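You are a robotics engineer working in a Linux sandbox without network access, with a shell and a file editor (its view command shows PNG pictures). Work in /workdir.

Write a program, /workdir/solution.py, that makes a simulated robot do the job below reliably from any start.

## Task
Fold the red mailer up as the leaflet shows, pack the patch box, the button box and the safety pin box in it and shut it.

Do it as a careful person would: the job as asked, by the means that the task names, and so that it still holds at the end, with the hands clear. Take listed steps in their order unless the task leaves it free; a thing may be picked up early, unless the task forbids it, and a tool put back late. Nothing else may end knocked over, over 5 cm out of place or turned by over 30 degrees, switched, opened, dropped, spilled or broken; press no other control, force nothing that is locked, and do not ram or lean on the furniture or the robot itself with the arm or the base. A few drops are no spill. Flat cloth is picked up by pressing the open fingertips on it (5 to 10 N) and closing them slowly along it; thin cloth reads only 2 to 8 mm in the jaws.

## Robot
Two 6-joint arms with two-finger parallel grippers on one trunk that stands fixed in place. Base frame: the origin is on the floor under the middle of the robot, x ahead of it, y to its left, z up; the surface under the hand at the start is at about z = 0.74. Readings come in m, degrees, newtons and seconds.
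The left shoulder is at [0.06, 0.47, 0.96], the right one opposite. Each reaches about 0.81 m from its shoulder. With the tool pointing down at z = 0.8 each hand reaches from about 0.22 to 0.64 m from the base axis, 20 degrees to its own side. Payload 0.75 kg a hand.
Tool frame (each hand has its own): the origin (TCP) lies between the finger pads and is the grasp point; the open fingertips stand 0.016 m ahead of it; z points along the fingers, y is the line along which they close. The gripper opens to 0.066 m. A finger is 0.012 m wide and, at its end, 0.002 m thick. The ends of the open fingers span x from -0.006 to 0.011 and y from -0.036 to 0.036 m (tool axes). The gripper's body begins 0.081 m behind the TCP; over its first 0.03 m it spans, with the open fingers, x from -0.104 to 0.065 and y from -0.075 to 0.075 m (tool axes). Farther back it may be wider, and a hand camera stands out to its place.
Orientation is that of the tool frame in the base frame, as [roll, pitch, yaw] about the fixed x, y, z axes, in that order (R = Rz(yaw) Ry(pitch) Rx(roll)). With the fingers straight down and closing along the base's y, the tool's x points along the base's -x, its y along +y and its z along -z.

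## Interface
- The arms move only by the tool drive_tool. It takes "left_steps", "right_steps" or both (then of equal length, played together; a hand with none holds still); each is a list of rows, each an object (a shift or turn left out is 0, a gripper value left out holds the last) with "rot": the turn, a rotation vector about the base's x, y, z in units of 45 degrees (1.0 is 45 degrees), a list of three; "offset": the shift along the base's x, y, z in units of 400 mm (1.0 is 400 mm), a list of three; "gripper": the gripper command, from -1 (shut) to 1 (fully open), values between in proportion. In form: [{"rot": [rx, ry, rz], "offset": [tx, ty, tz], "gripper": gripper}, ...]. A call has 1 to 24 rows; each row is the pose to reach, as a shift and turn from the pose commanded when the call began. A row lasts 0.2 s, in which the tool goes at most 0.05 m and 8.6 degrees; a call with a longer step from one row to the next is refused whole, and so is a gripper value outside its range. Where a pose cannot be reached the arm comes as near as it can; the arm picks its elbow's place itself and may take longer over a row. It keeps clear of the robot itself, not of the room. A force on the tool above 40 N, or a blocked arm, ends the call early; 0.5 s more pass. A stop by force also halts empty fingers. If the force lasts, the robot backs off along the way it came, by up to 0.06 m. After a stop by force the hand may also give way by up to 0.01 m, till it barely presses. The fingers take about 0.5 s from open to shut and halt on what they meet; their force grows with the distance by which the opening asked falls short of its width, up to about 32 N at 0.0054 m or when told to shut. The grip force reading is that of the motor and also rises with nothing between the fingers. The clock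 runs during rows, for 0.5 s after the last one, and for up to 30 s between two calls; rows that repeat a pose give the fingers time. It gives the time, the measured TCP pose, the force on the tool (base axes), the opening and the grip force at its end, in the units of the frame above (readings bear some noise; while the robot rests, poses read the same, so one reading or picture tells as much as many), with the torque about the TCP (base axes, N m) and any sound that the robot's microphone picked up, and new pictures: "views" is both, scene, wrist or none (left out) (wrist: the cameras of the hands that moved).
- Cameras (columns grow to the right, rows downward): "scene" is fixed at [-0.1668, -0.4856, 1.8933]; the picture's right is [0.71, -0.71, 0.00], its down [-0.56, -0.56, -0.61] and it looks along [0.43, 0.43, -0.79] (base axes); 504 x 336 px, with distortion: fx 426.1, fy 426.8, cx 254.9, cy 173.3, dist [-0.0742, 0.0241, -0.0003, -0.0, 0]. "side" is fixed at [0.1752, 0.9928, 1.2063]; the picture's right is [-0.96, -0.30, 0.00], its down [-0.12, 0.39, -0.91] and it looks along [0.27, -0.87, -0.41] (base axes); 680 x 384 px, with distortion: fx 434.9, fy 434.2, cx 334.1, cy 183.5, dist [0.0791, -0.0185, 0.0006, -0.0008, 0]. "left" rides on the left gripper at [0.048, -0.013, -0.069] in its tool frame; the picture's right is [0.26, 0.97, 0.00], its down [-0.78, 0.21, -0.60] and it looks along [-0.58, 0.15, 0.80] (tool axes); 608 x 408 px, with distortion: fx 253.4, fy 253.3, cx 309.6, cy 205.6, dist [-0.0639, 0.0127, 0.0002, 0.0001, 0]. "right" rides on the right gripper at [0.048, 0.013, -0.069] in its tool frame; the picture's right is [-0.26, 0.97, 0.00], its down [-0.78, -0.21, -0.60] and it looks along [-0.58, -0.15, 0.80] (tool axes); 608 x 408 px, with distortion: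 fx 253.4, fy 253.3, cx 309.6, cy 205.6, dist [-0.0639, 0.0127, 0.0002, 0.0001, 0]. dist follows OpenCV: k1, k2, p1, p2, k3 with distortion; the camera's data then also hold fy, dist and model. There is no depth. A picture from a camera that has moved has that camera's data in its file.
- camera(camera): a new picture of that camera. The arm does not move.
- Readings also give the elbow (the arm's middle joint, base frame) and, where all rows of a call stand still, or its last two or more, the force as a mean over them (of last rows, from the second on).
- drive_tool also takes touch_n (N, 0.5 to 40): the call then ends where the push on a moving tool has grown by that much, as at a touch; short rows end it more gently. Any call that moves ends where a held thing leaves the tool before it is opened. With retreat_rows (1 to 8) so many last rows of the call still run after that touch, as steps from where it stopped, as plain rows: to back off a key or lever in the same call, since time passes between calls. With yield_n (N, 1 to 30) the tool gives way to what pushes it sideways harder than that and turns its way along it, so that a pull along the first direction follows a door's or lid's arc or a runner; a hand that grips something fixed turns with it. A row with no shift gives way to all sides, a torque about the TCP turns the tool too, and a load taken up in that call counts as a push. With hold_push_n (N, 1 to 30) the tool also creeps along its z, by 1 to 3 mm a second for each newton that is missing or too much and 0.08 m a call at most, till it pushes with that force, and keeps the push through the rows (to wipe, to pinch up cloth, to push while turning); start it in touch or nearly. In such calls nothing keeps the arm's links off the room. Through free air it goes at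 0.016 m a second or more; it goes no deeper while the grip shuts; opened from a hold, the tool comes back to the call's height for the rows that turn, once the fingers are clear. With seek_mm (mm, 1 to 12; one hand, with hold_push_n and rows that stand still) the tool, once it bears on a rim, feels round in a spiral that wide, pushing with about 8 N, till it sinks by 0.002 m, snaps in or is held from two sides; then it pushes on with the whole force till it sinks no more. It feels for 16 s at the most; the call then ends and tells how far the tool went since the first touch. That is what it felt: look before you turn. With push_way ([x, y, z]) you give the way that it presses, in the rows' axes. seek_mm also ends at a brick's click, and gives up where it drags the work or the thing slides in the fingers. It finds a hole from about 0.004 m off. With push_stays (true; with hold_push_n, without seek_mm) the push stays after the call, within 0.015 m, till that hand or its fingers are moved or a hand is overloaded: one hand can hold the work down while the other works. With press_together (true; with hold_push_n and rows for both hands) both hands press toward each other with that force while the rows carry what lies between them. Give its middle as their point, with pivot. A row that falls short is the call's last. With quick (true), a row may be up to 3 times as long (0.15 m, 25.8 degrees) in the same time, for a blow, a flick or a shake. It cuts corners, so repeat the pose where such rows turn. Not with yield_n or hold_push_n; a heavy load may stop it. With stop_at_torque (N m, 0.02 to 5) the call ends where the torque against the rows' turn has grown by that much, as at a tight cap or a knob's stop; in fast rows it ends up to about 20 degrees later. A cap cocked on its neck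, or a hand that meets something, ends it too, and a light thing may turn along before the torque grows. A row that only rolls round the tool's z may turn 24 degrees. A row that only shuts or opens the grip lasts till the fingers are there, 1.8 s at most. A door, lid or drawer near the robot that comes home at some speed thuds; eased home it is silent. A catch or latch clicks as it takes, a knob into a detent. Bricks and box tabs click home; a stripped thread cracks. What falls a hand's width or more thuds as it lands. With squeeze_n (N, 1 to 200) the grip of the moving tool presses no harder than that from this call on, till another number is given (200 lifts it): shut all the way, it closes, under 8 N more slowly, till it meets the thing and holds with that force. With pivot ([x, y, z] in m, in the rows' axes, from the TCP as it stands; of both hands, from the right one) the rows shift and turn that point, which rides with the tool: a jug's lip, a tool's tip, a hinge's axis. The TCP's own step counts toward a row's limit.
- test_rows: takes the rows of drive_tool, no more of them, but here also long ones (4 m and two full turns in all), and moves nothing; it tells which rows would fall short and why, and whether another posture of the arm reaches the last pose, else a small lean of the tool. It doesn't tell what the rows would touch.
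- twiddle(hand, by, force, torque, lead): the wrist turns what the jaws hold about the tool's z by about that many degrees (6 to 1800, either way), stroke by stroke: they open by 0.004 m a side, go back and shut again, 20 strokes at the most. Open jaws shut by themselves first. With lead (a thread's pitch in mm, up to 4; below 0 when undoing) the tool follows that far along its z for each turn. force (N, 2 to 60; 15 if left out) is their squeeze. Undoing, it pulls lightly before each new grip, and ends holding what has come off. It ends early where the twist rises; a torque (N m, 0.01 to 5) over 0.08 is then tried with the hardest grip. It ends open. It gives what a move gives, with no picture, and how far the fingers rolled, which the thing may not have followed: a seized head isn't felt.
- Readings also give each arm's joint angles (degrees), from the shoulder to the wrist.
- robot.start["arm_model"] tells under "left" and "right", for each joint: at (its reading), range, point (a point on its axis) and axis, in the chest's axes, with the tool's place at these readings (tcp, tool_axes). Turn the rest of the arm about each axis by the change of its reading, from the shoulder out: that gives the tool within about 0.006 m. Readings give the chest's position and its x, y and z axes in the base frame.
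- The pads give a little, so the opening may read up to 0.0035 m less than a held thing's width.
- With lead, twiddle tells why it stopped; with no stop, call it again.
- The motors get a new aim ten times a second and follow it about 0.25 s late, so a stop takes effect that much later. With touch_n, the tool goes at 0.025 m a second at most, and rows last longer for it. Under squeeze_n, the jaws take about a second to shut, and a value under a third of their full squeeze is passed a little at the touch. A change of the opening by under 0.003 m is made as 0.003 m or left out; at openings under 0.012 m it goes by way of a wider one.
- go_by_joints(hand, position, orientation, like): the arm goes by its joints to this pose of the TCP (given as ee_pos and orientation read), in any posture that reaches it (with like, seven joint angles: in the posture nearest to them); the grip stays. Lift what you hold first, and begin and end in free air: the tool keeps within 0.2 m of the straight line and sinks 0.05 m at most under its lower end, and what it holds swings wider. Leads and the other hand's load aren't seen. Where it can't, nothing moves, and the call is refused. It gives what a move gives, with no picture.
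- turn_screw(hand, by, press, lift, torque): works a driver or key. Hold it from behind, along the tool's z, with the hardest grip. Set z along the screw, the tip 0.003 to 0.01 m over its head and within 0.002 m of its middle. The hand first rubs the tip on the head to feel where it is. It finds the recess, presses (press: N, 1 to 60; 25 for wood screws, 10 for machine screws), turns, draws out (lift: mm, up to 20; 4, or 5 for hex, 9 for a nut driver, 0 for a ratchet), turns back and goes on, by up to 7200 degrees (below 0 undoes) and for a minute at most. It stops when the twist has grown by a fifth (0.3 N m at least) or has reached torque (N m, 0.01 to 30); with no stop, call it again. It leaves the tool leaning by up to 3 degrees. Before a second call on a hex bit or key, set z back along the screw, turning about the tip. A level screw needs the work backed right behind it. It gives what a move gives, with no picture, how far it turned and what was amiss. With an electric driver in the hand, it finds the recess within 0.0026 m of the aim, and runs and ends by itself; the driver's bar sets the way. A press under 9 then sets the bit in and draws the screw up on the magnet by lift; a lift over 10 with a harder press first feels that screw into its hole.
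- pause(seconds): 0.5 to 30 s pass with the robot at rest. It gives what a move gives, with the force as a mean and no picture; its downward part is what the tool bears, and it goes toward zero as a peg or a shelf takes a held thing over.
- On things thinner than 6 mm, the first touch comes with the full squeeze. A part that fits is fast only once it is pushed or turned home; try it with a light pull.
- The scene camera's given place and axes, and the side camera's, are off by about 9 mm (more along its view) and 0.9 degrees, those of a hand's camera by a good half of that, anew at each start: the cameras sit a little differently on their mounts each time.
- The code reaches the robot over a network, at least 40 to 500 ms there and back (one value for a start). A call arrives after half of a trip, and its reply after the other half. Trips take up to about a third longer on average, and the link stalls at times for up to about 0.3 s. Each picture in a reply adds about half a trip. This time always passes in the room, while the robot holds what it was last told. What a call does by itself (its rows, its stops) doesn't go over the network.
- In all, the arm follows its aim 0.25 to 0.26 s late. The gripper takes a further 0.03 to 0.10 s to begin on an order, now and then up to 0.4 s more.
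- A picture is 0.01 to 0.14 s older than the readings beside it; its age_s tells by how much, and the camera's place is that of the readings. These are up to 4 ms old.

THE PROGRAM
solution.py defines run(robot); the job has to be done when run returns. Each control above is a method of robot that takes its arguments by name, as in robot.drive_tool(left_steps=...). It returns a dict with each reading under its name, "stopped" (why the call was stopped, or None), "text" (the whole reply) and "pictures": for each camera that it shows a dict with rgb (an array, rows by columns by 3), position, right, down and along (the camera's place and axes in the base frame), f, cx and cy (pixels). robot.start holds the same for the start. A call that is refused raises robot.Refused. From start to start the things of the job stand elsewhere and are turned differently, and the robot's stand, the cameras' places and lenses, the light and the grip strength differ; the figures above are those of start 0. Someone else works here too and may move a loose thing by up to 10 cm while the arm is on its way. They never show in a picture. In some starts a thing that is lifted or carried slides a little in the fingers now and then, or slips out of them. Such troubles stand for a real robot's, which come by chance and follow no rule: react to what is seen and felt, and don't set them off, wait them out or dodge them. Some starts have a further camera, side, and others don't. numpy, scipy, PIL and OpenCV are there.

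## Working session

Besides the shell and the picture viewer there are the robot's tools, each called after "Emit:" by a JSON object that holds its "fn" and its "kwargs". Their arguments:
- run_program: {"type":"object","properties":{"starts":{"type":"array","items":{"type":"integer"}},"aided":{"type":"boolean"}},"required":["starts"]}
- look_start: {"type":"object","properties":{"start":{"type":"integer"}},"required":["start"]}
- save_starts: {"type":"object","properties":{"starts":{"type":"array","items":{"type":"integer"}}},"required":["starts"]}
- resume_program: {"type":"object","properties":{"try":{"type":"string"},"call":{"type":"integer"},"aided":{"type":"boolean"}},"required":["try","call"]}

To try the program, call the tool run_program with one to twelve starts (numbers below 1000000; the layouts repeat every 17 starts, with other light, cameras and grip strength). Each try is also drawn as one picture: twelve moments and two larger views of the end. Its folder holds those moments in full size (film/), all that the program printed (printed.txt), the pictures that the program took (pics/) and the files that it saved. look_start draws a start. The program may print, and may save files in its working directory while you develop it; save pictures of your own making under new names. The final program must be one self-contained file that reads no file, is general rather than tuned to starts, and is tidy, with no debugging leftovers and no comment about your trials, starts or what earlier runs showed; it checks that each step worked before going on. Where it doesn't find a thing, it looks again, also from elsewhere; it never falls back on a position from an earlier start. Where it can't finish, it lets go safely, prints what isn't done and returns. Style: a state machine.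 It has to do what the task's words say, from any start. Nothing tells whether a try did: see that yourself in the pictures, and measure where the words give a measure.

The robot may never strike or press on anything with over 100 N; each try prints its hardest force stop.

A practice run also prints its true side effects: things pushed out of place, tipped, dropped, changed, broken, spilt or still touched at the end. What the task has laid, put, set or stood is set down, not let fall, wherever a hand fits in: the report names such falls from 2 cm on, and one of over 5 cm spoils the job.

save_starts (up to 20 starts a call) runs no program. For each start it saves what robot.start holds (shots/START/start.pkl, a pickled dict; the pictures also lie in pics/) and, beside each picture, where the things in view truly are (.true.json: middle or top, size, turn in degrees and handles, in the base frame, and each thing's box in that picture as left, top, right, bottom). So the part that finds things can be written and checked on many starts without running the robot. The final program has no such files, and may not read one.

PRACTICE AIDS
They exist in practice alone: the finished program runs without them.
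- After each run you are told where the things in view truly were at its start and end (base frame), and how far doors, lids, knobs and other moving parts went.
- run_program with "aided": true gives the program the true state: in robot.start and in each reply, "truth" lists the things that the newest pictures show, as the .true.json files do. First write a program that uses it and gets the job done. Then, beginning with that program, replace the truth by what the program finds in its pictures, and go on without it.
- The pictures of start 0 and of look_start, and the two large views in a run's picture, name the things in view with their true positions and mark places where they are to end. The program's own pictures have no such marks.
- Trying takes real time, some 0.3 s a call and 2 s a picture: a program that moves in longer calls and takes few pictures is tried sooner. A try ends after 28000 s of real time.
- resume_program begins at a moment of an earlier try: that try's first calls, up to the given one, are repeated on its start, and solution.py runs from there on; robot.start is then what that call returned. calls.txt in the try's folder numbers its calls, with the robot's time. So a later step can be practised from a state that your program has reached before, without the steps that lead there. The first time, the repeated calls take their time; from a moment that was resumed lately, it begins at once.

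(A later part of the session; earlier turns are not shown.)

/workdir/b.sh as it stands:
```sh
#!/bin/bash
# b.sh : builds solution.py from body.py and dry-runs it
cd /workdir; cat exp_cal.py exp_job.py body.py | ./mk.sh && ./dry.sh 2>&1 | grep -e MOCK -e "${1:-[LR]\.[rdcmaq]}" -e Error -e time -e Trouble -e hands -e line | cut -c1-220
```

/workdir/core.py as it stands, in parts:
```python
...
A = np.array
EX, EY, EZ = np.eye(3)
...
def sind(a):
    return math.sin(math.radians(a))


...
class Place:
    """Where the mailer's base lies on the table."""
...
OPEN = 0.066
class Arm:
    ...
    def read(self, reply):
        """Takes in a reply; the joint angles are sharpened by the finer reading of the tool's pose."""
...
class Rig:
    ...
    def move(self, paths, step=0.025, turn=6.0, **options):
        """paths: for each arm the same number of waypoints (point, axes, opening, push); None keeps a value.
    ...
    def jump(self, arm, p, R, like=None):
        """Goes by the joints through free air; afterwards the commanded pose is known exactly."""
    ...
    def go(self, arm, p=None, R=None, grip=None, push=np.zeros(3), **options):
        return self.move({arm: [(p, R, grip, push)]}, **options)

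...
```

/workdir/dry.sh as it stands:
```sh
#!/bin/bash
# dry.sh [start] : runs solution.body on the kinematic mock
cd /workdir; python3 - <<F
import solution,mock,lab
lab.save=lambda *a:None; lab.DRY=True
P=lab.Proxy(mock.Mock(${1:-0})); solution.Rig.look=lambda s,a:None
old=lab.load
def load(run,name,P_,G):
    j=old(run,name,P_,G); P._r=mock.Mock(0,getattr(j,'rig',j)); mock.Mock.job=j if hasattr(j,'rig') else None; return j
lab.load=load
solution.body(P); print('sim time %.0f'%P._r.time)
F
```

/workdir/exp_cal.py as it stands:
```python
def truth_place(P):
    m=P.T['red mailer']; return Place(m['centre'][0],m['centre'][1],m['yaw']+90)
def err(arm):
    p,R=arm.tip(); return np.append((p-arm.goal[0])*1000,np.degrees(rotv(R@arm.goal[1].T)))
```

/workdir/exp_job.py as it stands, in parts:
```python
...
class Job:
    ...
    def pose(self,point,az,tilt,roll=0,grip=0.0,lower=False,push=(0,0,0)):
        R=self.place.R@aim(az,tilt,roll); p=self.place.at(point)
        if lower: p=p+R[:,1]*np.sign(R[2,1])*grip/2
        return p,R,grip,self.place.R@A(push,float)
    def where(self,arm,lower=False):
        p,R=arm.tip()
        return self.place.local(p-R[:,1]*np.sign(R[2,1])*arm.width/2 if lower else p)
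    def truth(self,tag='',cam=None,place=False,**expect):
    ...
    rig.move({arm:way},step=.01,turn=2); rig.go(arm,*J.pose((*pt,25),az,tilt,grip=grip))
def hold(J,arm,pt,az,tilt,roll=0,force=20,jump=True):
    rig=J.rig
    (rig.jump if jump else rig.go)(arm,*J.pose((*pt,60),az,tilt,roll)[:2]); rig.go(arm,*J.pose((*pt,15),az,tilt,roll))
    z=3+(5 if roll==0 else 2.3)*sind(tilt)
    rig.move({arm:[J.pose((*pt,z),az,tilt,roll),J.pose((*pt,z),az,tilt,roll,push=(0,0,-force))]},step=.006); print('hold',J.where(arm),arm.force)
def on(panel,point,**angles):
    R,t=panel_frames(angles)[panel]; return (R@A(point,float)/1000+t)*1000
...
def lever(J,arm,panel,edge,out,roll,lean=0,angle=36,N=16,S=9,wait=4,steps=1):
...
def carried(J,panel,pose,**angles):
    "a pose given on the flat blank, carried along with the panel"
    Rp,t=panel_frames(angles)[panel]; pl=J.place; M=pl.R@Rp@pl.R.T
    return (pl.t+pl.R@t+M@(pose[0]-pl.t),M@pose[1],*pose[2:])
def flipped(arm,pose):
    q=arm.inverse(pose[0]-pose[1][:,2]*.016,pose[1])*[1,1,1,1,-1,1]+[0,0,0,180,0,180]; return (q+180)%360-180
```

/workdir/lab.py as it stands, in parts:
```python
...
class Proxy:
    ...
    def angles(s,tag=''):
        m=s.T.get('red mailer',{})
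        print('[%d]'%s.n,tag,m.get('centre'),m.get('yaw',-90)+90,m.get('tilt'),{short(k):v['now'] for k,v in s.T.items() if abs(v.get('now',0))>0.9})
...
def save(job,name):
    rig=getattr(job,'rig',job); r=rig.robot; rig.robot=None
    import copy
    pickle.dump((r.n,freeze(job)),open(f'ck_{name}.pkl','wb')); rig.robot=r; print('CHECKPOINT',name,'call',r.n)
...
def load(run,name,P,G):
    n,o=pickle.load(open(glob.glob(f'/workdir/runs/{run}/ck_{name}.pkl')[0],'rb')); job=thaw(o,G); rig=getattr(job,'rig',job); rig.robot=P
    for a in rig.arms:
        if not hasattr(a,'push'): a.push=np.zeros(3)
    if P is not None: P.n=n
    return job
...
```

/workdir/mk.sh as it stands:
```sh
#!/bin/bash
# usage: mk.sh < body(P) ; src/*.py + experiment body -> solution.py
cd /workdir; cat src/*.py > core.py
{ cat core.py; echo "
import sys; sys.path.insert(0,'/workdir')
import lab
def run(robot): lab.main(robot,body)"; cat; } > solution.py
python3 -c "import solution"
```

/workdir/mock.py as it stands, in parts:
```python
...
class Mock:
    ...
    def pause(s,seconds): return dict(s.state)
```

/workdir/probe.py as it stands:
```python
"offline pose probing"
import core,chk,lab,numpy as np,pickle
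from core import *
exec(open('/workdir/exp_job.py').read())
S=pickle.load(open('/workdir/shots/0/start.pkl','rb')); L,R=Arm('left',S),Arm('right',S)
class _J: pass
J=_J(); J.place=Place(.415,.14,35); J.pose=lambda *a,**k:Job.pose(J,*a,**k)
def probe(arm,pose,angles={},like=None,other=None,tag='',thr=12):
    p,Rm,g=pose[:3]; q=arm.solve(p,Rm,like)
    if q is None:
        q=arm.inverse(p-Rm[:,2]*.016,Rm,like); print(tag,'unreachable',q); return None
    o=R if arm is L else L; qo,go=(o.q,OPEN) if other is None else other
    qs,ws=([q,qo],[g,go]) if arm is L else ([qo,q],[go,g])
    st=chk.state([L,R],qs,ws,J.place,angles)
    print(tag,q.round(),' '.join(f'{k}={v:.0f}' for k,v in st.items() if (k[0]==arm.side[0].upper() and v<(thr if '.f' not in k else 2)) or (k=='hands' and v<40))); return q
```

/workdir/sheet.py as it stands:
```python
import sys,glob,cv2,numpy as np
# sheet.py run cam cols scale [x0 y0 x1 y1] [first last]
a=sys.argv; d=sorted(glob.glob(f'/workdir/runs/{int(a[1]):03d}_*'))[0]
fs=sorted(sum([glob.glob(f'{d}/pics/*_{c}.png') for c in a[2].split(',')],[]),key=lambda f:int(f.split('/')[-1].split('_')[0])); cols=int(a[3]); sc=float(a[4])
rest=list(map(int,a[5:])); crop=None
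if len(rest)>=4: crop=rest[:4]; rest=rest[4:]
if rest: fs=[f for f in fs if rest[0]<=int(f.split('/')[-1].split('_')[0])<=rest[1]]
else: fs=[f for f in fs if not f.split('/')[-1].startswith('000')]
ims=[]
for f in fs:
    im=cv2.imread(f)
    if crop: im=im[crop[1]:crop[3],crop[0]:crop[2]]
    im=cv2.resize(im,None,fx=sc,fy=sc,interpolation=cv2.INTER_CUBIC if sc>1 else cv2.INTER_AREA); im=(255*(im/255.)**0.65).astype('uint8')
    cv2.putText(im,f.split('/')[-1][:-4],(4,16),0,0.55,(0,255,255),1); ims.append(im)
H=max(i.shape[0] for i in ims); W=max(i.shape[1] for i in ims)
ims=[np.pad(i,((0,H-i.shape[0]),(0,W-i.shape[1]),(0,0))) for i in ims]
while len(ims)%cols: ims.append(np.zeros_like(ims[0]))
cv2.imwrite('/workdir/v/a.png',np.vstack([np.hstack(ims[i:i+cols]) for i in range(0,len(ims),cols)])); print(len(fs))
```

```bash
cd /workdir; cat runs/028_start0/out.txt; python3 sheet.py 28 scene 3 1.8 130 60 350 240
```

```text
[127]  at [ 0. -0.  1.] yaw -0 tilt 0 
[131]    down [199.8 156.    1.6] [ 2.5 -2.5 19.4] w=64.7 at [ 0. -0.  1.] yaw -0 tilt 0 
[132]    shut [199.4 151.    1.9] [-2.4  4.5 15.6] w=59.8 at [ 0. -0.  1.] yaw +1 tilt 0 
[133]    lift [199.8  88.5   5.8] [-3.2  5.2 16.8] w=59.8 at [ 0. -0.  1.] yaw +1 tilt 0 lw=38
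[135]    free [198.9  67.3  30. ] [-2.6  5.2  0.4] w=65.8 at [ 0. -0.  1.] yaw -0 tilt 0 lw=17
[136]  at [ 0. -0.  1.] yaw -0 tilt 0 lw=17
CHECKPOINT B call 136
[-12.2  23.7 118.7 -98.2 -54.5 135.3]
[140]    bend [196.5 105.3  40.3] [-1.9  3.  -3. ] at [ 0. -0.  1.] yaw -0 tilt 0 back=2.1 lw=64
[143]    under [157.6  99.2   4. ] [-2.1  1.1  2.3] at [ 0. -0.  1.] yaw -0 tilt 0 lw=30
[145]    up [156.7  98.9  14.2] [-0.3 -0.4  0.6] at [ 0. -0.  1.] yaw -0 tilt 0 back=5 lw=32
[147]    in [163.4  80.5  22.9] [ 5.7  6.8 -3.9] at [ 4. -3.  1.] yaw -3 tilt 0 back=8 lid=2.8 lw=66
real time 61 s
6
```

View /workdir/v/a.png

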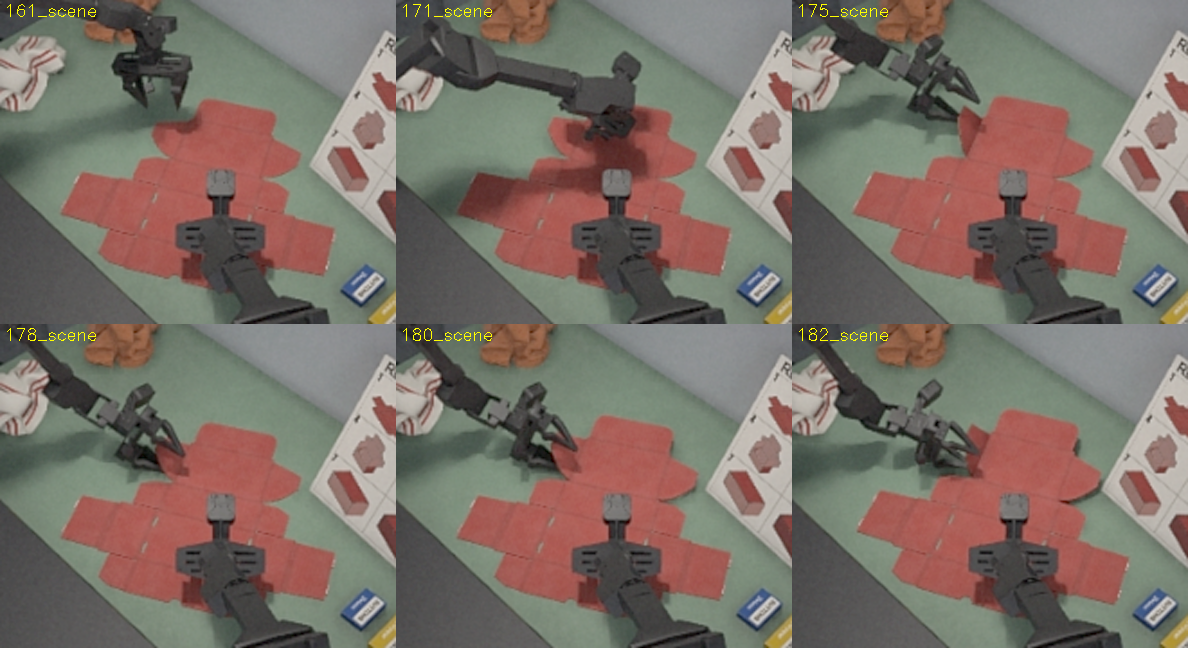

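```bash
cd /workdir
cat > body.py <<'E'
def body(P):
    J=lab.load('028_start0','B',P,globals()); rig=J.rig; L,R=rig.arms
    def show(tag,cam=None,**k): J.truth('   %s %s %s w%.1f'%(tag,J.where(L,True),J.place.R.T@L.force,L.width*1000),cam,**k)
    def at(p,az,tilt): return J.pose(p,az,tilt,-90,OPEN,True)
    rig.go(L,*J.pose((190,130,110),-90,0,-90,OPEN)); P0=at((195,175,90),-90,58); rig.jump(L,*P0[:2],flipped(L,P0)); print(L.q)
    def wing(th,w,grip=0.0,off=0,Y=122): return carried(J,'lw',J.pose((195,Y,1.5+off),-90,90,-90,grip),back=th,lw=w)
    rig.move({L:[at((195,165,20),-90,60),at((195,160,5),-90,60),at((195,135,5),-90,60)]},step=.01)
    rig.move({L:[wing(0,35,.05,22),wing(0,35,.012,3),wing(0,35,0)]},step=.005); show('pinch','scene',lw=35)
    for th,w in ((15,35),(40,30),(70,22),(95,15)):
        rig.move({L:[wing(t,w) for t in (th-10,th)]},step=.015); show('carry %d'%th,'scene',back=th,lw=w)
    P.pause(seconds=3)
    rig.move({L:[wing(75,10),wing(55,5),wing(52,5,.03),wing(52,5,.03,Y=175)]}); show('out','scene',back=55,lid=5,lw=8)
    lab.save(J,'C')
    def at(p,az,tilt,**k): return J.pose(p,az,tilt,-90,0,**k)
    rig.move({L:[at((165,170,80),-110,65),at((135,90,45),-135,62),at(on('back',(118,50,-9),back=55),-145,64)]}); show('behind','scene')
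    for th,az,tilt,Y in ((90,-160,55,30),(105,-165,50,25),(120,-170,45,20)):
        rig.go(L,*at(on('back',(118,Y,-4),back=th),az,tilt),step=.012); show('back %d'%th,'scene',back=th,lid=min(5,(100-th)*1.3))
    lab.save(J,'C2')
    p,Rm=R.goal; rig.move({R:[(p,Rm,None),(p-Rm[:,2]*.03,Rm,None),(p+J.place.R@A([-.06,-.12,.06]),Rm,None),(p+J.place.R@A([-.08,-.22,.1]),Rm,None)]}); show('left alone','scene',lid=0)
    for th,az,tilt,Y in ((135,-170,40,20),(155,-170,35,20),(172,-170,30,20)):
        rig.go(L,*at(on('back',(118,Y,-4),back=th),az,tilt),step=.012); show('back %d'%th,'scene',back=th)
    P.pause(seconds=3); show('held','side')
    rig.move({L:[at(on('back',(118,20,-5),back=th),-165,tilt) for th,tilt in ((155,35),(135,42),(115,50),(95,58),(80,62))]}); show('released','scene',back=92)
    J.truth('','side'); lab.save(J,'D')
E
./b.sh 'L\.[rdcmaq]'
```

```text
      ~ jump R.f+:base=0 R.f-:base=0 L.q6=1
      ~ drive L.f+:lw=0 L.motor-stand=7 R.f+:base=0 R.f-:base=0
      ~ drive L.rail:lid=0 L.rail:tuck=0 L.rail:lw=0 L.cam:lw=0 R.f+:base=0 R.f-:base=0 L.q5=121
      ~ drive L.f+:back=0 L.f+:lid=0 L.f-:lid=0 L.f-:lw=0 L.rail:lid=0 L.rail:tuck=0 L.rail:lw=0 L.motor:lid=0 L.motor:tuck=0 L.motor:lw=0 L.d405:lid=0 L.d405:tuck=8 L.cam:lid=1 L.cam:lw=0 L.arm:tuck=2 R.f+:base=0 R.f-:b
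      ~ drive L.f+:back=0 L.f-:back=0 L.f-:lid=0 R.f+:base=0 R.f-:base=0 L.q5=137
      ~ drive L.f+:back=0 L.f-:back=0 L.f-:lid=0 R.f+:base=0 R.f-:base=0 L.q5=141
      ~ drive L.f+:back=0 L.f-:back=0 L.f-:lid=1 L.q5=144
      ~ drive L.f+:back=0 L.f-:back=0 L.f-:lid=1 L.q5=146
      ~ drive L.f+:back=0 L.f-:back=0 L.q5=149
      ~ drive L.q5=149
sim time 47
```

```bash
cd /workdir; cat chk.py; ./dry.sh | cut -c1-200 | head -40
```

```text
"offline clearance checks"
import numpy as np, cv2, core
from core import *
from scipy.spatial import cKDTree
def boxpts(x0,x1,y0,y1,d0,d1,n=6.):
    g=[np.linspace(a,b,max(2,int(abs(b-a)/n)+1)) for a,b in ((x0,x1),(y0,y1),(-d1,-d0))]
    P=np.stack(np.meshgrid(*g,indexing='ij'),-1); m=np.zeros(P.shape[:3],bool); m[[0,-1]]=m[:,[0,-1]]=m[:,:,[0,-1]]=True; return P[m]
def hand(w,side):
    w*=1000; parts={}
    for s,nm in ((1,'f+'),(-1,'f-')):
        parts[nm]=np.vstack([boxpts(-4.9-.357*d,4.9+.205*d,s*(w/2+.097*d),s*(w/2+2.3+.415*d),d,d,4.) for d in np.arange(0,98,3.)])
    parts['rail']=boxpts(-32,32,-77,77,97,127); parts['motor']=boxpts(-30,30,-30,30,135,235)
    parts['d405']=boxpts(-104,-30,-22,22,97,150); c=-13 if side=='left' else 13; parts['cam']=boxpts(32,65,c-15,c+15,85,115)
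    return {k:v/1000 for k,v in parts.items()}
def cloud(arm,q,w):
    p,R=arm.tip(q); parts={k:v@R.T+p for k,v in hand(w,arm.side).items()}
    pts=arm.chain(q)[0]; e,wr=pts[2],pts[3]; d=unit(wr-e); u=unit(np.cross(d,EZ)); v=np.cross(d,u)
    parts['arm']=A([e+(wr-e)*t+.035*(u*np.cos(a)+v*np.sin(a)) for t in np.linspace(0,1,25) for a in np.arange(12)*np.pi/6]); return parts
def panel_dist(P,place,angles):
    F=panel_frames(angles); Q=(P-place.t)@place.R; out={}
    for k,(R,t) in F.items():
        U=(Q-t)@R; poly=PANELS[k][3]
        if k=='front': poly=A([(-132,-95),(-59,-95),(-59,95),(-132,95)])/1000
        n=np.roll(poly,-1,0)-poly; n=np.column_stack([n[:,1],-n[:,0]]); n/=np.linalg.norm(n,axis=1,keepdims=True)+1e-12
        e=(U[:,:2]@n.T-np.sum(n*poly,1)).max(1); out[k]=np.hypot(np.maximum(e,0),np.maximum(abs(U[:,2]-.0015)-.0015,0)).min()*1000
    return out
def state(arms,qs,ws,place=None,angles=None):
    C=[cloud(a,q,w) for a,q,w in zip(arms,qs,ws)]; out={}
    for a,c in zip(arms,C):
        h=a.side[0].upper()
        for k,P in c.items():
            if k[0]!='f': out[f'{h}.{k}-table']=(P[:,2].min()-TABLE)*1000
            out[f'{h}.{k}-stand']=np.hypot(np.maximum(P[:,0]-.19,0),np.maximum(P[:,2]-.833,0)).min()*1000
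            lf=A([np.maximum(.60+np.maximum(P[:,2]-.74,0)*.45-P[:,0],0),np.maximum(P[:,1]-.16,0),np.maximum(P[:,2]-1.03,0)]); out[f'{h}.{k}-leaflet']=np.linalg.norm(lf,axis=0).min()*1000
            if place is not None and (P[:,2].min()<1.02):
                for n,d in panel_dist(P,place,angles).items(): out[f'{h}.{k}:{n}']=d
    out['hands']=cKDTree(np.vstack(list(C[0].values()))).query(np.vstack(list(C[1].values())))[0].min()*1000
    return out
def draw(arms,qs,ws,place,angles,size=420):
    "three views in the mailer frame"
    C=[(np.vstack(list(cloud(a,q,w).values()))-place.t)@place.R for a,q,w in zip(arms,qs,ws)]; ims=[]
    for M in (A([[0,-1,0],[-1,0,0]]),A([[0,-1,0],[0,0,-1]]),A([[1,0,0],[0,0,-1]])):
        im=np.full((size,size,3),255,'uint8'); c=A([.5,.5 if M[1,0] else .85])*size; px=lambda P:np.round(P@M.T*size/.6+c).astype('int32')
        for P,col in zip(C,((200,120,0),(0,150,0))):
            for u in px(P): cv2.circle(im,tuple(map(int,u)),0,col,-1)
        for k,(R,t) in panel_frames(angles).items():
            poly=PANELS[k][3]; cv2.polylines(im,[px(np.column_stack([poly,np.full(len(poly),.0015)])@R.T+t)],True,(0,0,220),1)
        ims.append(im)
    return np.hstack(ims)
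      ~ drive R.f+:base=0 R.f-:base=0
      ~ jump R.f+:base=0 R.f-:base=0 L.q6=1
[-12.1  23.7 118.5 -98.4 -54.5 135.6]
      ~ drive R.f+:base=0 R.f-:base=0
      ~ drive L.f+:lw=0 R.f+:base=0 R.f-:base=0
   pinch [195.  115.7  21.5] [-0.1 -0.3 -0.6] w0.0
      ~ drive R.f+:base=0 R.f-:base=0
   carry 15 [185.2 115.7  56.1] [-0.1 -0.3 -0.6] w0.0
      ~ drive L.f+:lw=0 R.f+:base=0 R.f-:base=0
   carry 40 [152.  117.3 102.4] [-0.1 -0.3 -0.6] w0.0
      ~ drive R.f+:base=0 R.f-:base=0
   carry 70 [ 93.3 119.5 133.8] [-0.1 -0.3 -0.6] w0.0
      ~ drive L.f+:lw=0 L.motor-stand=7 R.f+:base=0 R.f-:base=0
   carry 95 [ 38.2 120.8 136.2] [-0.1 -0.3 -0.6] w0.0
      ~ drive R.f+:base=0 R.f-:base=0
   out [148.4 176.  104.3] [-0.1 -0.3 -0.6] w30.0
      ~ drive L.rail:lid=0 L.rail:tuck=0 L.rail:lw=0 L.cam:lw=0 R.f+:base=0 R.f-:base=0 L.q5=121
   behind [101.4  50.   43.8] [-0.1 -0.3 -0.6] w0.0
      ~ drive L.f+:back=0 L.f+:lid=0 L.f-:lid=0 L.f-:lw=0 L.rail:lid=0 L.rail:tuck=0 L.rail:lw=0 L.motor:lid=0 L.motor:tuck=0 L.motor:lw=0 L.d405:lid=0 L.d405:tuck=8 L.cam:lid=1 L.cam:lw=0 L.arm:tuck=
   back 90 [64.4 30.1 60.5] [-0.1 -0.3 -0.6] w0.0
      ~ drive L.f+:back=0 L.f-:back=0 L.f-:lid=0 R.f+:base=0 R.f-:base=0 L.q5=137
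   back 105 [49.  25.1 59.9] [-0.1 -0.3 -0.6] w0.0
      ~ drive L.f+:back=0 L.f-:back=0 L.f-:lid=0 R.f+:base=0 R.f-:base=0 L.q5=141
   back 120 [34.2 20.1 55.4] [-0.1 -0.3 -0.6] w0.0
      ~ drive R.f+:base=0 R.f-:base=0 R.q6=7
   left alone [34.2 20.1 55.4] [-0.1 -0.3 -0.6] w0.0
      ~ drive L.f+:back=0 L.f-:back=0 L.f-:lid=1 L.q5=144
   back 135 [21.1 20.1 47.2] [-0.1 -0.3 -0.6] w0.0
      ~ drive L.f+:back=0 L.f-:back=0 L.f-:lid=1 L.q5=146
   back 155 [ 7.8 20.1 31.5] [-0.1 -0.3 -0.6] w0.0
      ~ drive L.f+:back=0 L.f-:back=0 L.q5=149
   back 172 [ 1.3 20.1 15.2] [-0.1 -0.3 -0.6] w0.0
   held [ 1.3 20.1 15.2] [-0.1 -0.3 -0.6] w0.0
      ~ drive L.q5=149
   released [75.6 20.  58.4] [-0.1 -0.3 -0.6] w0.0

sim time 47
```

```bash
cd /workdir; sed -i 's/((15,35),(40,30),(70,22),(95,15))/((15,35),(40,25),(70,15),(95,8))/' body.py; ./b.sh 'stand'
```

```text
sim time 47
```

Emit:
{"fn": "resume_program", "kwargs": {"try": "028_start0", "call": 136, "aided": true}}

```text
start 0: the program ran to its end; ended at 285 s after 37 calls; force stops 0; side effects: none; picture: runs/029_start0/film.png
truly, at the start (base frame, m): red mailer middle [0.361, 0.286, 0.741], turned -74.0 degrees; patch box middle [0.398, -0.048, 0.748], turned -84.0 degrees; red mailer inside top [0.365, 0.287, 0.743], turned -74.0 degrees; button box middle [0.298, -0.054, 0.748], turned -105.0 degrees; safety pin box middle [0.476, -0.035, 0.748], turned -108.0 degrees; red mailer front wall middle [0.27, 0.26, 0.741], turned to 0.0 degrees (shut 90.0, open 0.0); red mailer right front ear middle [0.304, 0.143, 0.741], turned to -0.0 degrees (shut 90.0, open 0.0); red mailer right outer wall middle [0.398, 0.156, 0.741], turned to -0.0 degrees (shut 90.0, open 0.0); red mailer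 back wall middle [0.453, 0.312, 0.741], turned to -0.0 degrees (shut 90.0, open 0.0); red mailer right inner wall middle [0.42, 0.08, 0.741], turned to 0.0 degrees (shut 90.0, open 0.0); red mailer right wall top middle [0.409, 0.118, 0.741], turned to 0.0 degrees (shut 90.0, open 0.0); red mailer left front ear middle [0.237, 0.377, 0.741], turned to -0.0 degrees (shut 90.0, open 0.0); red mailer right back ear middle [0.485, 0.195, 0.741], turned to 0.0 degrees (shut 90.0, open 0.0); red mailer left outer wall middle [0.324, 0.416, 0.741], turned to -0.0 degrees (shut 90.0, open 0.0); red mailer left back ear middle [0.418, 0.428, 0.741], turned to 0.0 degrees (shut 90.0, open 0.0); red mailer left wall top middle [0.313, 0.454, 0.741], turned to 0.0 degrees (shut 90.0, open 0.0)
truly, at the end (base frame, m): red mailer middle [0.292, -0.011, 0.742], turned -63.0 degrees; patch box middle [0.516, -0.264, 0.748], turned -170.0 degrees; red mailer inside top [0.296, -0.009, 0.743], turned -63.0 degrees; button box middle [0.516, -0.205, 0.748], turned -153.0 degrees; safety pin box middle [0.51, -0.313, 0.748], turned -171.0 degrees; red mailer right lid wing middle [0.469, -0.049, 0.836], turned to 0.0 degrees (shut 90.0, open 0.0); red mailer right back ear middle [0.414, -0.086, 0.773], turned to 0.1 degrees (shut 90.0, open 0.0); red mailer left lid wing middle [0.364, 0.152, 0.842], turned to 13.5 degrees (shut 90.0, open 0.0); red mailer right wall top middle [0.371, -0.167, 0.742], turned to 0.0 degrees (shut 90.0, open 0.0); red mailer right inner wall middle [0.389, -0.202, 0.742], turned to 0.0 degrees (shut 90.0, open 0.0); red mailer tuck flap middle [0.486, 0.087, 0.884], turned to 1.3 degrees (shut 90.0, open 0.0); red mailer right outer wall middle [0.353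, -0.131, 0.741], turned to -0.0 degrees (shut 90.0, open 0.0); red mailer lid middle [0.418, 0.053, 0.837], turned to -32.0 degrees (shut 90.0, open 0.0); red mailer left back ear middle [0.304, 0.131, 0.773], turned to 0.4 degrees (shut 90.0, open 0.0); red mailer back wall middle [0.36, 0.023, 0.774], turned to 63.3 degrees (shut 90.0, open 0.0); red mailer right front ear middle [0.263, -0.162, 0.742], turned to 0.8 degrees (shut 90.0, open 0.0)
truly, parts that move: red mailer front wall turns from 90 (shut) to 0 (open) degrees: 0 at the start, 0 to 0.3 on the way, 0.3 at the end; red mailer right front ear turns from 90 (shut) to 0 (open) degrees: -0 at the start, -0 to 2.8 on the way, 0.8 at the end; red mailer right outer wall turns from 90 (shut) to 0 (open) degrees: -0 at the start, -0 to 3 on the way, -0 at the end; red mailer back wall turns from 90 (shut) to 0 (open) degrees: -0 at the start, -0 to 138.3 on the way, 63.3 at the end; red mailer right inner wall turns from 90 (shut) to 0 (open) degrees: 0 at the start, 0 to 0.1 on the way, 0 at the end; red mailer right wall top turns from 90 (shut) to 0 (open) degrees: 0 at the start, 0 to 0.1 on the way, 0 at the end; red mailer left front ear turns from 90 (shut) to 0 (open) degrees: -0 at the start, -0 to -0 on the way, 0 at the end; red mailer right back ear turns from 90 (shut) to 0 (open) degrees: 0 at the start, -6.5 to 0.1 on the way, 0.1 at the end
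```

```bash
cd /workdir; cat runs/029_start0/out.txt; python3 sheet.py 29 scene 5 1.3 130 40 370 260
```

```text
[-12.2  23.7 118.7 -97.9 -54.4 135.5]
[141]    pinch [194.2 117.2  19.8] [ 0.5 -1.9  1.3] w3.3 at [-1.  0.  1.] yaw +1 tilt 0 back=2.2 lw=30
[143]    carry 15 [184.1 116.5  53. ] [ 3.8 -2.8 -5.1] w3.1 at [-1.  0.  1.] yaw +1 tilt 0 back=14 lid=4.5 lw=34
[145]    carry 40 [151.7 120.   96.6] [ 2.4 -4.2 -6.7] w3.1 at [-1.  1.  2.] yaw +1 tilt 0 back=38 lid=6 lw=26
[147]    carry 70 [ 97.5 121.  128.8] [ 2.9 -4.3 -6.6] w3.1 at [-1.  1.  2.] yaw +1 tilt 0 back=68 lid=4.1 lw=18
[149]    carry 95 [ 41.8 121.9 134.7] [ 3.2 -2.8 -0.7] w3.1 at [-1.  1.  1.] yaw +1 tilt 0 back=92 lid=3.8 lw=11
[152]    out [148.  176.4 104. ] [ 1.6 -0.6 -2.8] w30.1 at [-1.  1.  1.] yaw +1 tilt 0 back=44 lw=15
CHECKPOINT C call 152
[154]    behind [132.3  69.3  52.1] [ 8.3 21.4 12.1] w0.0 at [ 2. -2.  1.] yaw -1 tilt 0 back=44 lw=30
[156]    back 90 [85.6 34.6 76.3] [ 5.5 12.   1.1] w0.0 at [ 20. -19.   4.] yaw -15 tilt 1 back=110 lid=-50 rfe=1.3 ro=1.4 lw=28
[158]    back 105 [73.  33.4 65.6] [12.4  9.6  0.5] w0.0 at [ 24. -28.   5.] yaw -20 tilt 2 back=130 lid=-66 rfe=1.8 rbe=-2.4 ro=2.0 lw=25
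[160]    back 120 [69.5 34.  63. ] [17.8 10.9  2.5] w0.0 at [ 25. -32.   7.] yaw -23 tilt 3 back=138 lid=-69 lbe=-6 rfe=2.8 rbe=-6 ro=3.0 lw=23
CHECKPOINT C2 call 160
[162]    left alone [37.4 18.1 65.2] [ 2.1 -1.9 -0.4] w0.0 at [-70. -70.   2.] yaw -6 tilt 0 back=85 lid=-34 lt=0.6 lw=18
[164]    back 135 [23.  19.6 49.8] [ 4.5 -3.4 -0.5] w0.0 at [-103.  -81.    2.] yaw -2 tilt 0 back=81 lid=-41 lt=0.6 lw=15
[166]    back 155 [ 9.4 19.6 35.7] [ 4.1 -4.1  0.1] w0.0 at [-138.  -87.    2.] yaw -1 tilt 0 back=74 lid=-41 tuck=4.0 lw=13
[168]    back 172 [ 2.8 19.7 20. ] [ 4.  -4.4  0.6] w0.0 at [-178.  -86.    5.] yaw -3 tilt 2 back=63 lid=-34 lo=2.2 tuck=11 lw=11
[170]    held [ 2.8 19.7 20. ] [ 4.  -4.4  0.6] w0.0 at [-178.  -86.    5.] yaw -3 tilt 2 back=63 lid=-34 lo=2.1 tuck=11 lw=11
[172]    released [76.9 19.4 60. ] [-4.6  3.9  1.2] w0.0 at [-176.  -86.    2.] yaw -2 tilt 0 back=63 lid=-32 rfe=0.8 tuck=1.3 lw=14
[173]  at [-176.  -86.    2.] yaw -2 tilt 0 back=63 lid=-32 rfe=0.8 tuck=1.3 lw=14
CHECKPOINT D call 173
real time 106 s
16
```

View /workdir/v/a.png

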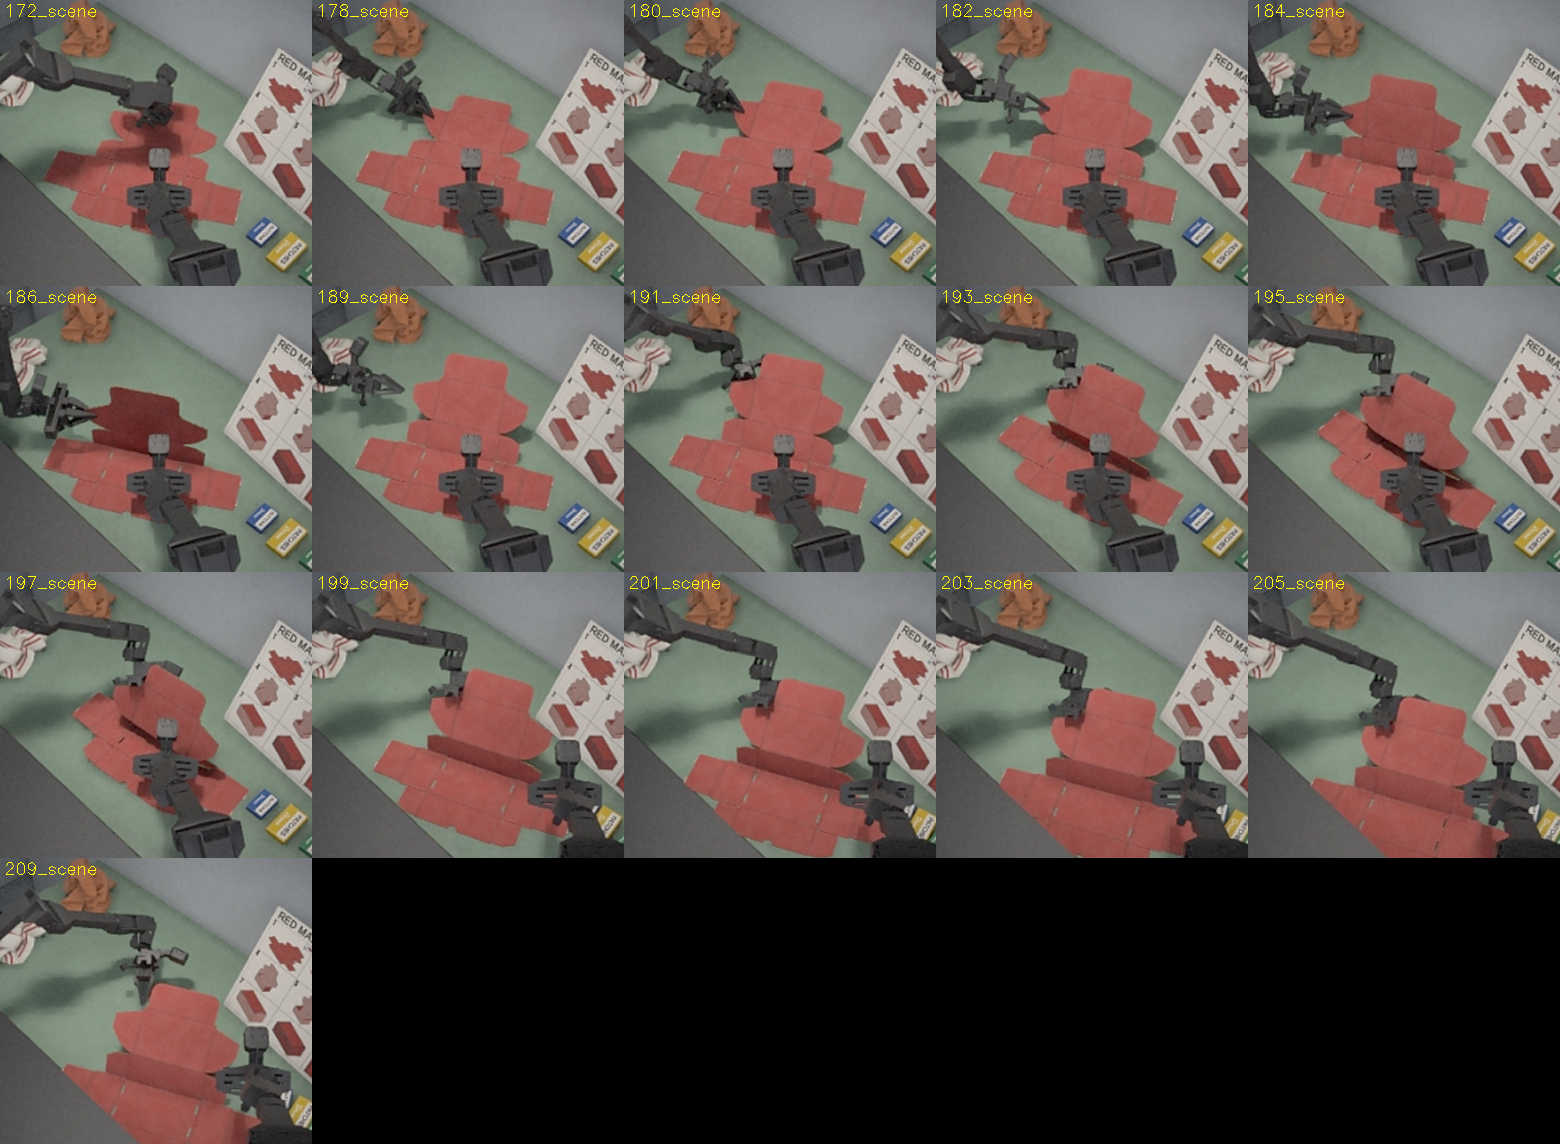

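```bash
cd /workdir
python3 - <<'E'
s=open('exp_job.py').read()
a=s.index('def hold('); b=s.index('def on(')
s=s[:a]+'''def hold(J,arm,pt,az,tilt,roll=0,force=20,jump=True,grip=OPEN,up=60):
    rig=J.rig; z=3+(5 if roll==0 else 2.3)*sind(tilt)
    (rig.jump if jump else rig.go)(arm,*J.pose((*pt,up),az,tilt,roll)[:2]); rig.go(arm,*J.pose((*pt,15),az,tilt,roll,grip))
    rig.move({arm:[J.pose((*pt,z),az,tilt,roll,grip),J.pose((*pt,z),az,tilt,roll,grip,push=(0,0,-force))]},step=.006); print('hold',J.where(arm),arm.force)
def unhold(J,arm,up=60):
    p,R=arm.goal; J.rig.move({arm:[(p,R,None),(p+EZ*.01,R,None),(p+EZ*up/1000,R,None)]})
'''+s[b:]
open('exp_job.py','w').write(s)
E
cat > body.py <<'E'
def body(P):
    J=lab.load('028_start0','B',P,globals()); rig=J.rig; L,R=rig.arms; J.angles['lw']=17
    def show(tag,cam=None,arm=L,**k): J.truth('   %s %s %s w%.1f'%(tag,J.where(arm,True),J.place.R.T@arm.force,arm.width*1000),cam,**k)
    unhold(J,R); hold(J,R,(-10,-205),30,40,jump=False)
    rig.go(L,*J.pose((150,80,70),-90,0,-90,OPEN)); rig.jump(L,*J.pose((-95,50,70),0,2,-90)[:2]); print(L.q)
    lever(J,L,'front',(-132,50),180,-90,0,50,wait=2); J.truth('','scene',place=True,front=22)
    lab.save(J,'B')
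    def at(p,az,tilt): return J.pose(p,az,tilt,-90,OPEN,True)
    rig.go(L,*J.pose((-20,60,130),0,0,-90,OPEN)); P0=at((195,175,90),-90,58); rig.jump(L,*P0[:2],flipped(L,P0)); print(L.q)
    def wing(th,w,grip=0.0,off=0,Y=122,psi=0): return carried(J,'lw',J.pose((195,Y,1.5+off),-90+psi,90,-90,grip),back=th,lw=w)
    rig.move({L:[at((195,165,20),-90,60),at((195,160,5),-90,60),at((195,135,5),-90,60)]},step=.01)
    rig.move({L:[wing(0,35,.05,22),wing(0,35,.012,3),wing(0,35,0)]},step=.005); show('pinch','scene',lw=35)
    for th,w,psi in ((15,35,0),(40,25,0),(70,15,5),(95,5,12),(120,-5,20),(140,-14,27),(160,-24,30)):
        rig.move({L:[wing(th,w,psi=psi)]} if th<20 else {L:[wing(th-12,w+4,psi=max(psi-3,0)),wing(th,w,psi=psi)]},step=.015,squeeze_n=15); show('carry %d'%th,'scene',back=th,lw=w)
    P.pause(seconds=5); show('held','side')
    rig.move({L:[wing(140,-14,psi=27),wing(120,-5,psi=25),wing(100,0,psi=20),wing(90,0,psi=18),wing(90,0,.03,psi=18),wing(90,0,.03,Y=180,psi=10)]},squeeze_n=200); show('out','scene',back=90,lid=0,lw=0)
    J.truth('','side'); lab.save(J,'C')
E
./b.sh '[LR]\.[rdcmaq]'
```

```text
      ~ drive R.f+:ro=0 R.f+:rt=0 R.f+:ri=0 R.f-:ri=0 R.cam-table=2
  File "<stdin>", line 8, in <module>
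  File "/workdir/solution.py", line 657, in body
    rig.go(L,*J.pose((150,80,70),-90,0,-90,OPEN)); rig.jump(L,*J.pose((-95,50,70),0,2,-90)[:2]); print(L.q)
  File "/workdir/solution.py", line 545, in jump
    raise Trouble(f'the {arm.side} hand cannot reach {p.round(3)}')
solution.Trouble: the left hand cannot reach [0.3 0.1 0.8]
```

```bash
cd /workdir; sed -i "s/J.pose((-95,50,70),0,2,-90)/J.pose((-95,50,70),0,2,90)/; s/(-132,50),180,-90,0,50/(-132,50),180,90,0,50/; s/J.pose((-20,60,130),0,0,-90,OPEN)/J.pose((-20,60,130),0,0,90,OPEN)/" body.py; ./b.sh '[L]\.[rdcmaq]'
```

```text
      ~ drive L.f+:front=0 L.rail-stand=11 R.f+:ro=0 R.f+:rt=0 R.f+:ri=0 R.f-:ri=0 R.cam-table=2
      ~ jump R.f+:ro=0 R.f+:rt=0 R.f+:ri=0 R.f-:ri=0 R.cam-table=2 L.q6=0
  File "<stdin>", line 8, in <module>
  File "/workdir/solution.py", line 666, in body
  File "/workdir/solution.py", line 513, in move
    raise Trouble(f'the {arm.side} hand cannot reach {pose[0].round(3)}')
solution.Trouble: the left hand cannot reach [0.4 0.3 0.9]
```

```bash
cd /workdir; cat > t1.py <<'E'
from probe import *
for pl in (Place(.404,.149,29),Place(.44,.15,25)):
  J.place=pl
  def wing(th,w,grip=0.0,off=0,Y=122,psi=0): return carried(J,'lw',J.pose((195,Y,1.5+off),-90+psi,90,-90,grip),back=th,lw=w)
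  for pp in (0,1):
    q=flipped(L,wing(0,35)); print()
    for th,w,psi in ((0,35,0),(15,35,0),(40,25,0),(55,20,0),(70,15,5),(82,10,8),(95,5,12),(108,0,15),(120,-5,20),(140,-14,27),(160,-24,30)):
        r=probe(L,wing(th,w,psi=psi*pp),dict(back=th,lw=w),q,tag=str(th)); q=q if r is None else r
E
python3 t1.py | sed 's/L.f[+-]:lw=.//g'
```

```text
0 [ -5.  40. 112. -88. -48. 124.]  
15 [ -2.  31. 122. -73. -44. 103.]  
40 [ -0.  27. 136. -50. -60.  61.]  
55 [  1.  27. 142. -45. -71.  42.]  
70 [  3.  29. 146. -45. -81.  23.]  
82 [  3.  31. 147. -48. -88.   9.]  
95 [  4.  33. 149. -52. -92.  -6.]  
108 [  5.  34. 150. -56. -93. -22.]  
120 [  7.  35. 151. -58. -91. -35.]  
140 [ 12.  34. 153. -57. -83. -55.]   L.rail-stand=6
160 [ 22.  32. 156. -46. -73. -74.]   L.rail-stand=0 L.d405-stand=10

0 [ -5.  40. 112. -88. -48. 124.]  
15 [ -2.  31. 122. -73. -44. 103.]  
40 [ -0.  27. 136. -50. -60.  61.]  
55 [  1.  27. 142. -45. -71.  42.]  
70 [  4.  33. 146. -42. -89.  20.]  
82 [   4.   39.  146.  -46. -100.    5.]  
95 unreachable [   4.4   45.7  143.2  -54.6 -107.7  -12.6]
108 unreachable [   4.1   48.6  141.   -64.1 -108.7  -27.5]
120 unreachable [   3.9   51.   137.3  -73.8 -107.2  -39.2]
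140 [  5.  49. 134. -86. -98. -52.]   L.rail-table=1 L.rail:li=0
160 [  8.  43. 135. -90. -81. -59.]   L.rail-table=-5 L.rail:li=0

0 [ -4.  46.  97. -98. -51. 137.]  
15 [ -2.  37. 108. -85. -44. 115.]  
40 [ -1.  32. 123. -60. -56.  70.]  
55 [ -0.  31. 129. -54. -66.  50.]  
70 [  0.  31. 134. -52. -76.  31.]  
82 [  1.  33. 136. -55. -82.  17.]  
95 [  1.  34. 138. -59. -86.   2.]  
108 [  2.  35. 139. -63. -87. -12.]  
120 [  3.  35. 141. -67. -86. -25.]  
140 [  6.  33. 143. -69. -78. -46.]  
160 [ 13.  31. 147. -61. -67. -66.]  

0 [ -4.  46.  97. -98. -51. 137.]  
15 [ -2.  37. 108. -85. -44. 115.]  
40 [ -1.  32. 123. -60. -56.  70.]  
55 [ -0.  31. 129. -54. -66.  50.]  
70 [  1.  35. 134. -49. -82.  28.]  
82 [  1.  39. 135. -52. -93.  13.]  
95 [   1.   44.  133.  -59. -101.   -3.]  
108 unreachable [   1.3   47.8  130.5  -68.  -103.6  -16.9]
120 unreachable [   1.4   50.4  126.6  -77.3 -104.1  -28. ]
140 [  2.  50. 123. -91. -97. -41.]   L.rail-table=1 L.rail:li=0
160 [  6.  45. 124. -98. -82. -49.]   L.rail-table=-5 L.rail:li=0
```

```bash
cd /workdir; python3 - <<'E'
s=open('body.py').read()
s=s.replace("    unhold(J,R); hold(","    p,Rm=R.goal; rig.move({R:[(p,Rm,None,-EZ*8),(p+[.04,.016,0],Rm,None,-EZ*8)]},step=.006); J.truth('dragged','scene',place=True)\n    if lab.DRY: J.place=Place(.44,.165,29)\n    unhold(J,R); hold(")
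s=s.replace("J.pose((195,Y,1.5+off),-90+psi,90","J.pose((195,Y,1.5+off),-90+psi*0,90").replace(",squeeze_n=15)",")")
open('body.py','w').write(s)
E
./b.sh '[L]\.[rdcmaq]'
```

```text
      ~ jump R.f+:ro=0 R.f+:rt=0 R.f+:ri=0 R.f-:ri=0 R.cam-table=-2 L.q6=0
sim time 66
```

Emit:
{"fn": "resume_program", "kwargs": {"try": "028_start0", "call": 136, "aided": true}}

```text
start 0: the program ran to its end; ended at 297 s after 41 calls; force stops 0; side effects: kit box right inner is still touched; picture: runs/030_start0/film.png
truly, at the start (base frame, m): red mailer middle [0.361, 0.286, 0.741], turned -74.0 degrees; patch box middle [0.398, -0.048, 0.748], turned -84.0 degrees; red mailer inside top [0.365, 0.287, 0.743], turned -74.0 degrees; button box middle [0.298, -0.054, 0.748], turned -105.0 degrees; safety pin box middle [0.476, -0.035, 0.748], turned -108.0 degrees; red mailer front wall middle [0.27, 0.26, 0.741], turned to 0.0 degrees (shut 90.0, open 0.0); red mailer right front ear middle [0.304, 0.143, 0.741], turned to -0.0 degrees (shut 90.0, open 0.0); red mailer right outer wall middle [0.398, 0.156, 0.741], turned to -0.0 degrees (shut 90.0, open 0.0); red mailer back wall middle [0.453, 0.312, 0.741], turned to -0.0 degrees (shut 90.0, open 0.0); red mailer right inner wall middle [0.42, 0.08, 0.741], turned to 0.0 degrees (shut 90.0, open 0.0); red mailer right wall top middle [0.409, 0.118, 0.741], turned to 0.0 degrees (shut 90.0, open 0.0); red mailer left front ear middle [0.237, 0.377, 0.741], turned to -0.0 degrees (shut 90.0, open 0.0); red mailer right back ear middle [0.485, 0.195, 0.741], turned to 0.0 degrees (shut 90.0, open 0.0); red mailer left outer wall middle [0.324, 0.416, 0.741], turned to -0.0 degrees (shut 90.0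, open 0.0); red mailer left back ear middle [0.418, 0.428, 0.741], turned to 0.0 degrees (shut 90.0, open 0.0); red mailer left wall top middle [0.313, 0.454, 0.741], turned to 0.0 degrees (shut 90.0, open 0.0)
truly, at the end (base frame, m): red mailer middle [0.443, 0.174, 0.742], turned -60.0 degrees; patch box middle [0.508, -0.232, 0.748], turned 180.0 degrees; red mailer inside top [0.447, 0.175, 0.743], turned -60.0 degrees; button box middle [0.51, -0.157, 0.748], turned -180.0 degrees; safety pin box middle [0.509, -0.307, 0.748], turned -180.0 degrees; red mailer right inner wall middle [0.55, -0.012, 0.741], turned to 0.4 degrees (shut 90.0, open 0.0); red mailer right wall top middle [0.53, 0.022, 0.741], turned to -0.3 degrees (shut 90.0, open 0.0); red mailer left lid wing middle [0.441, 0.304, 0.872], turned to -2.3 degrees (shut 90.0, open 0.0); red mailer right outer wall middle [0.511, 0.056, 0.742], turned to -0.2 degrees (shut 90.0, open 0.0); red mailer right front ear middle [0.422, 0.021, 0.743], turned to 1.3 degrees (shut 90.0, open 0.0); red mailer left back ear middle [0.441, 0.312, 0.776], turned to -11.9 degrees (shut 90.0, open 0.0); red mailer right back ear middle [0.562, 0.102, 0.776], turned to -11.9 degrees (shut 90.0, open 0.0); red mailer left wall top middle [0.356, 0.325, 0.742], turned to -0.0 degrees (shut 90.0, open 0.0); red mailer left inner wall middle [0.337, 0.359, 0.742], turned to -0.0 degrees (shut 90.0, open 0.0); red mailer left outer wall middle [0.376, 0.291, 0.742], turned to 0.1 degrees (shut 90.0, open 0.0); red mailer right lid wing middle [0.553, 0.105, 0.872], turned to 1.3 degrees (shut 90.0, open 0.0)
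truly, parts that move: red mailer front wall turns from 90 (shut) to 0 (open) degrees: 0 at the start, -1.1 to 0.4 on the way, 0.4 at the end; red mailer right front ear turns from 90 (shut) to 0 (open) degrees: -0 at the start, -0 to 2.3 on the way, 1.3 at the end; red mailer right outer wall turns from 90 (shut) to 0 (open) degrees: -0 at the start, -2.2 to 2.5 on the way, -0.2 at the end; red mailer back wall turns from 90 (shut) to 0 (open) degrees: -0 at the start, -0.7 to 64.1 on the way, 64.1 at the end; red mailer right inner wall turns from 90 (shut) to 0 (open) degrees: 0 at the start, 0 to 3 on the way, 0.4 at the end; red mailer right wall top turns from 90 (shut) to 0 (open) degrees: 0 at the start, -0.4 to 2.5 on the way, -0.3 at the end; red mailer left front ear turns from 90 (shut) to 0 (open) degrees: -0 at the start, -0 to 0.1 on the way, 0.1 at the end; red mailer right back ear turns from 90 (shut) to 0 (open) degrees: 0 at the start, -27.8 to 1.3 on the way, -11.9 at the end
```

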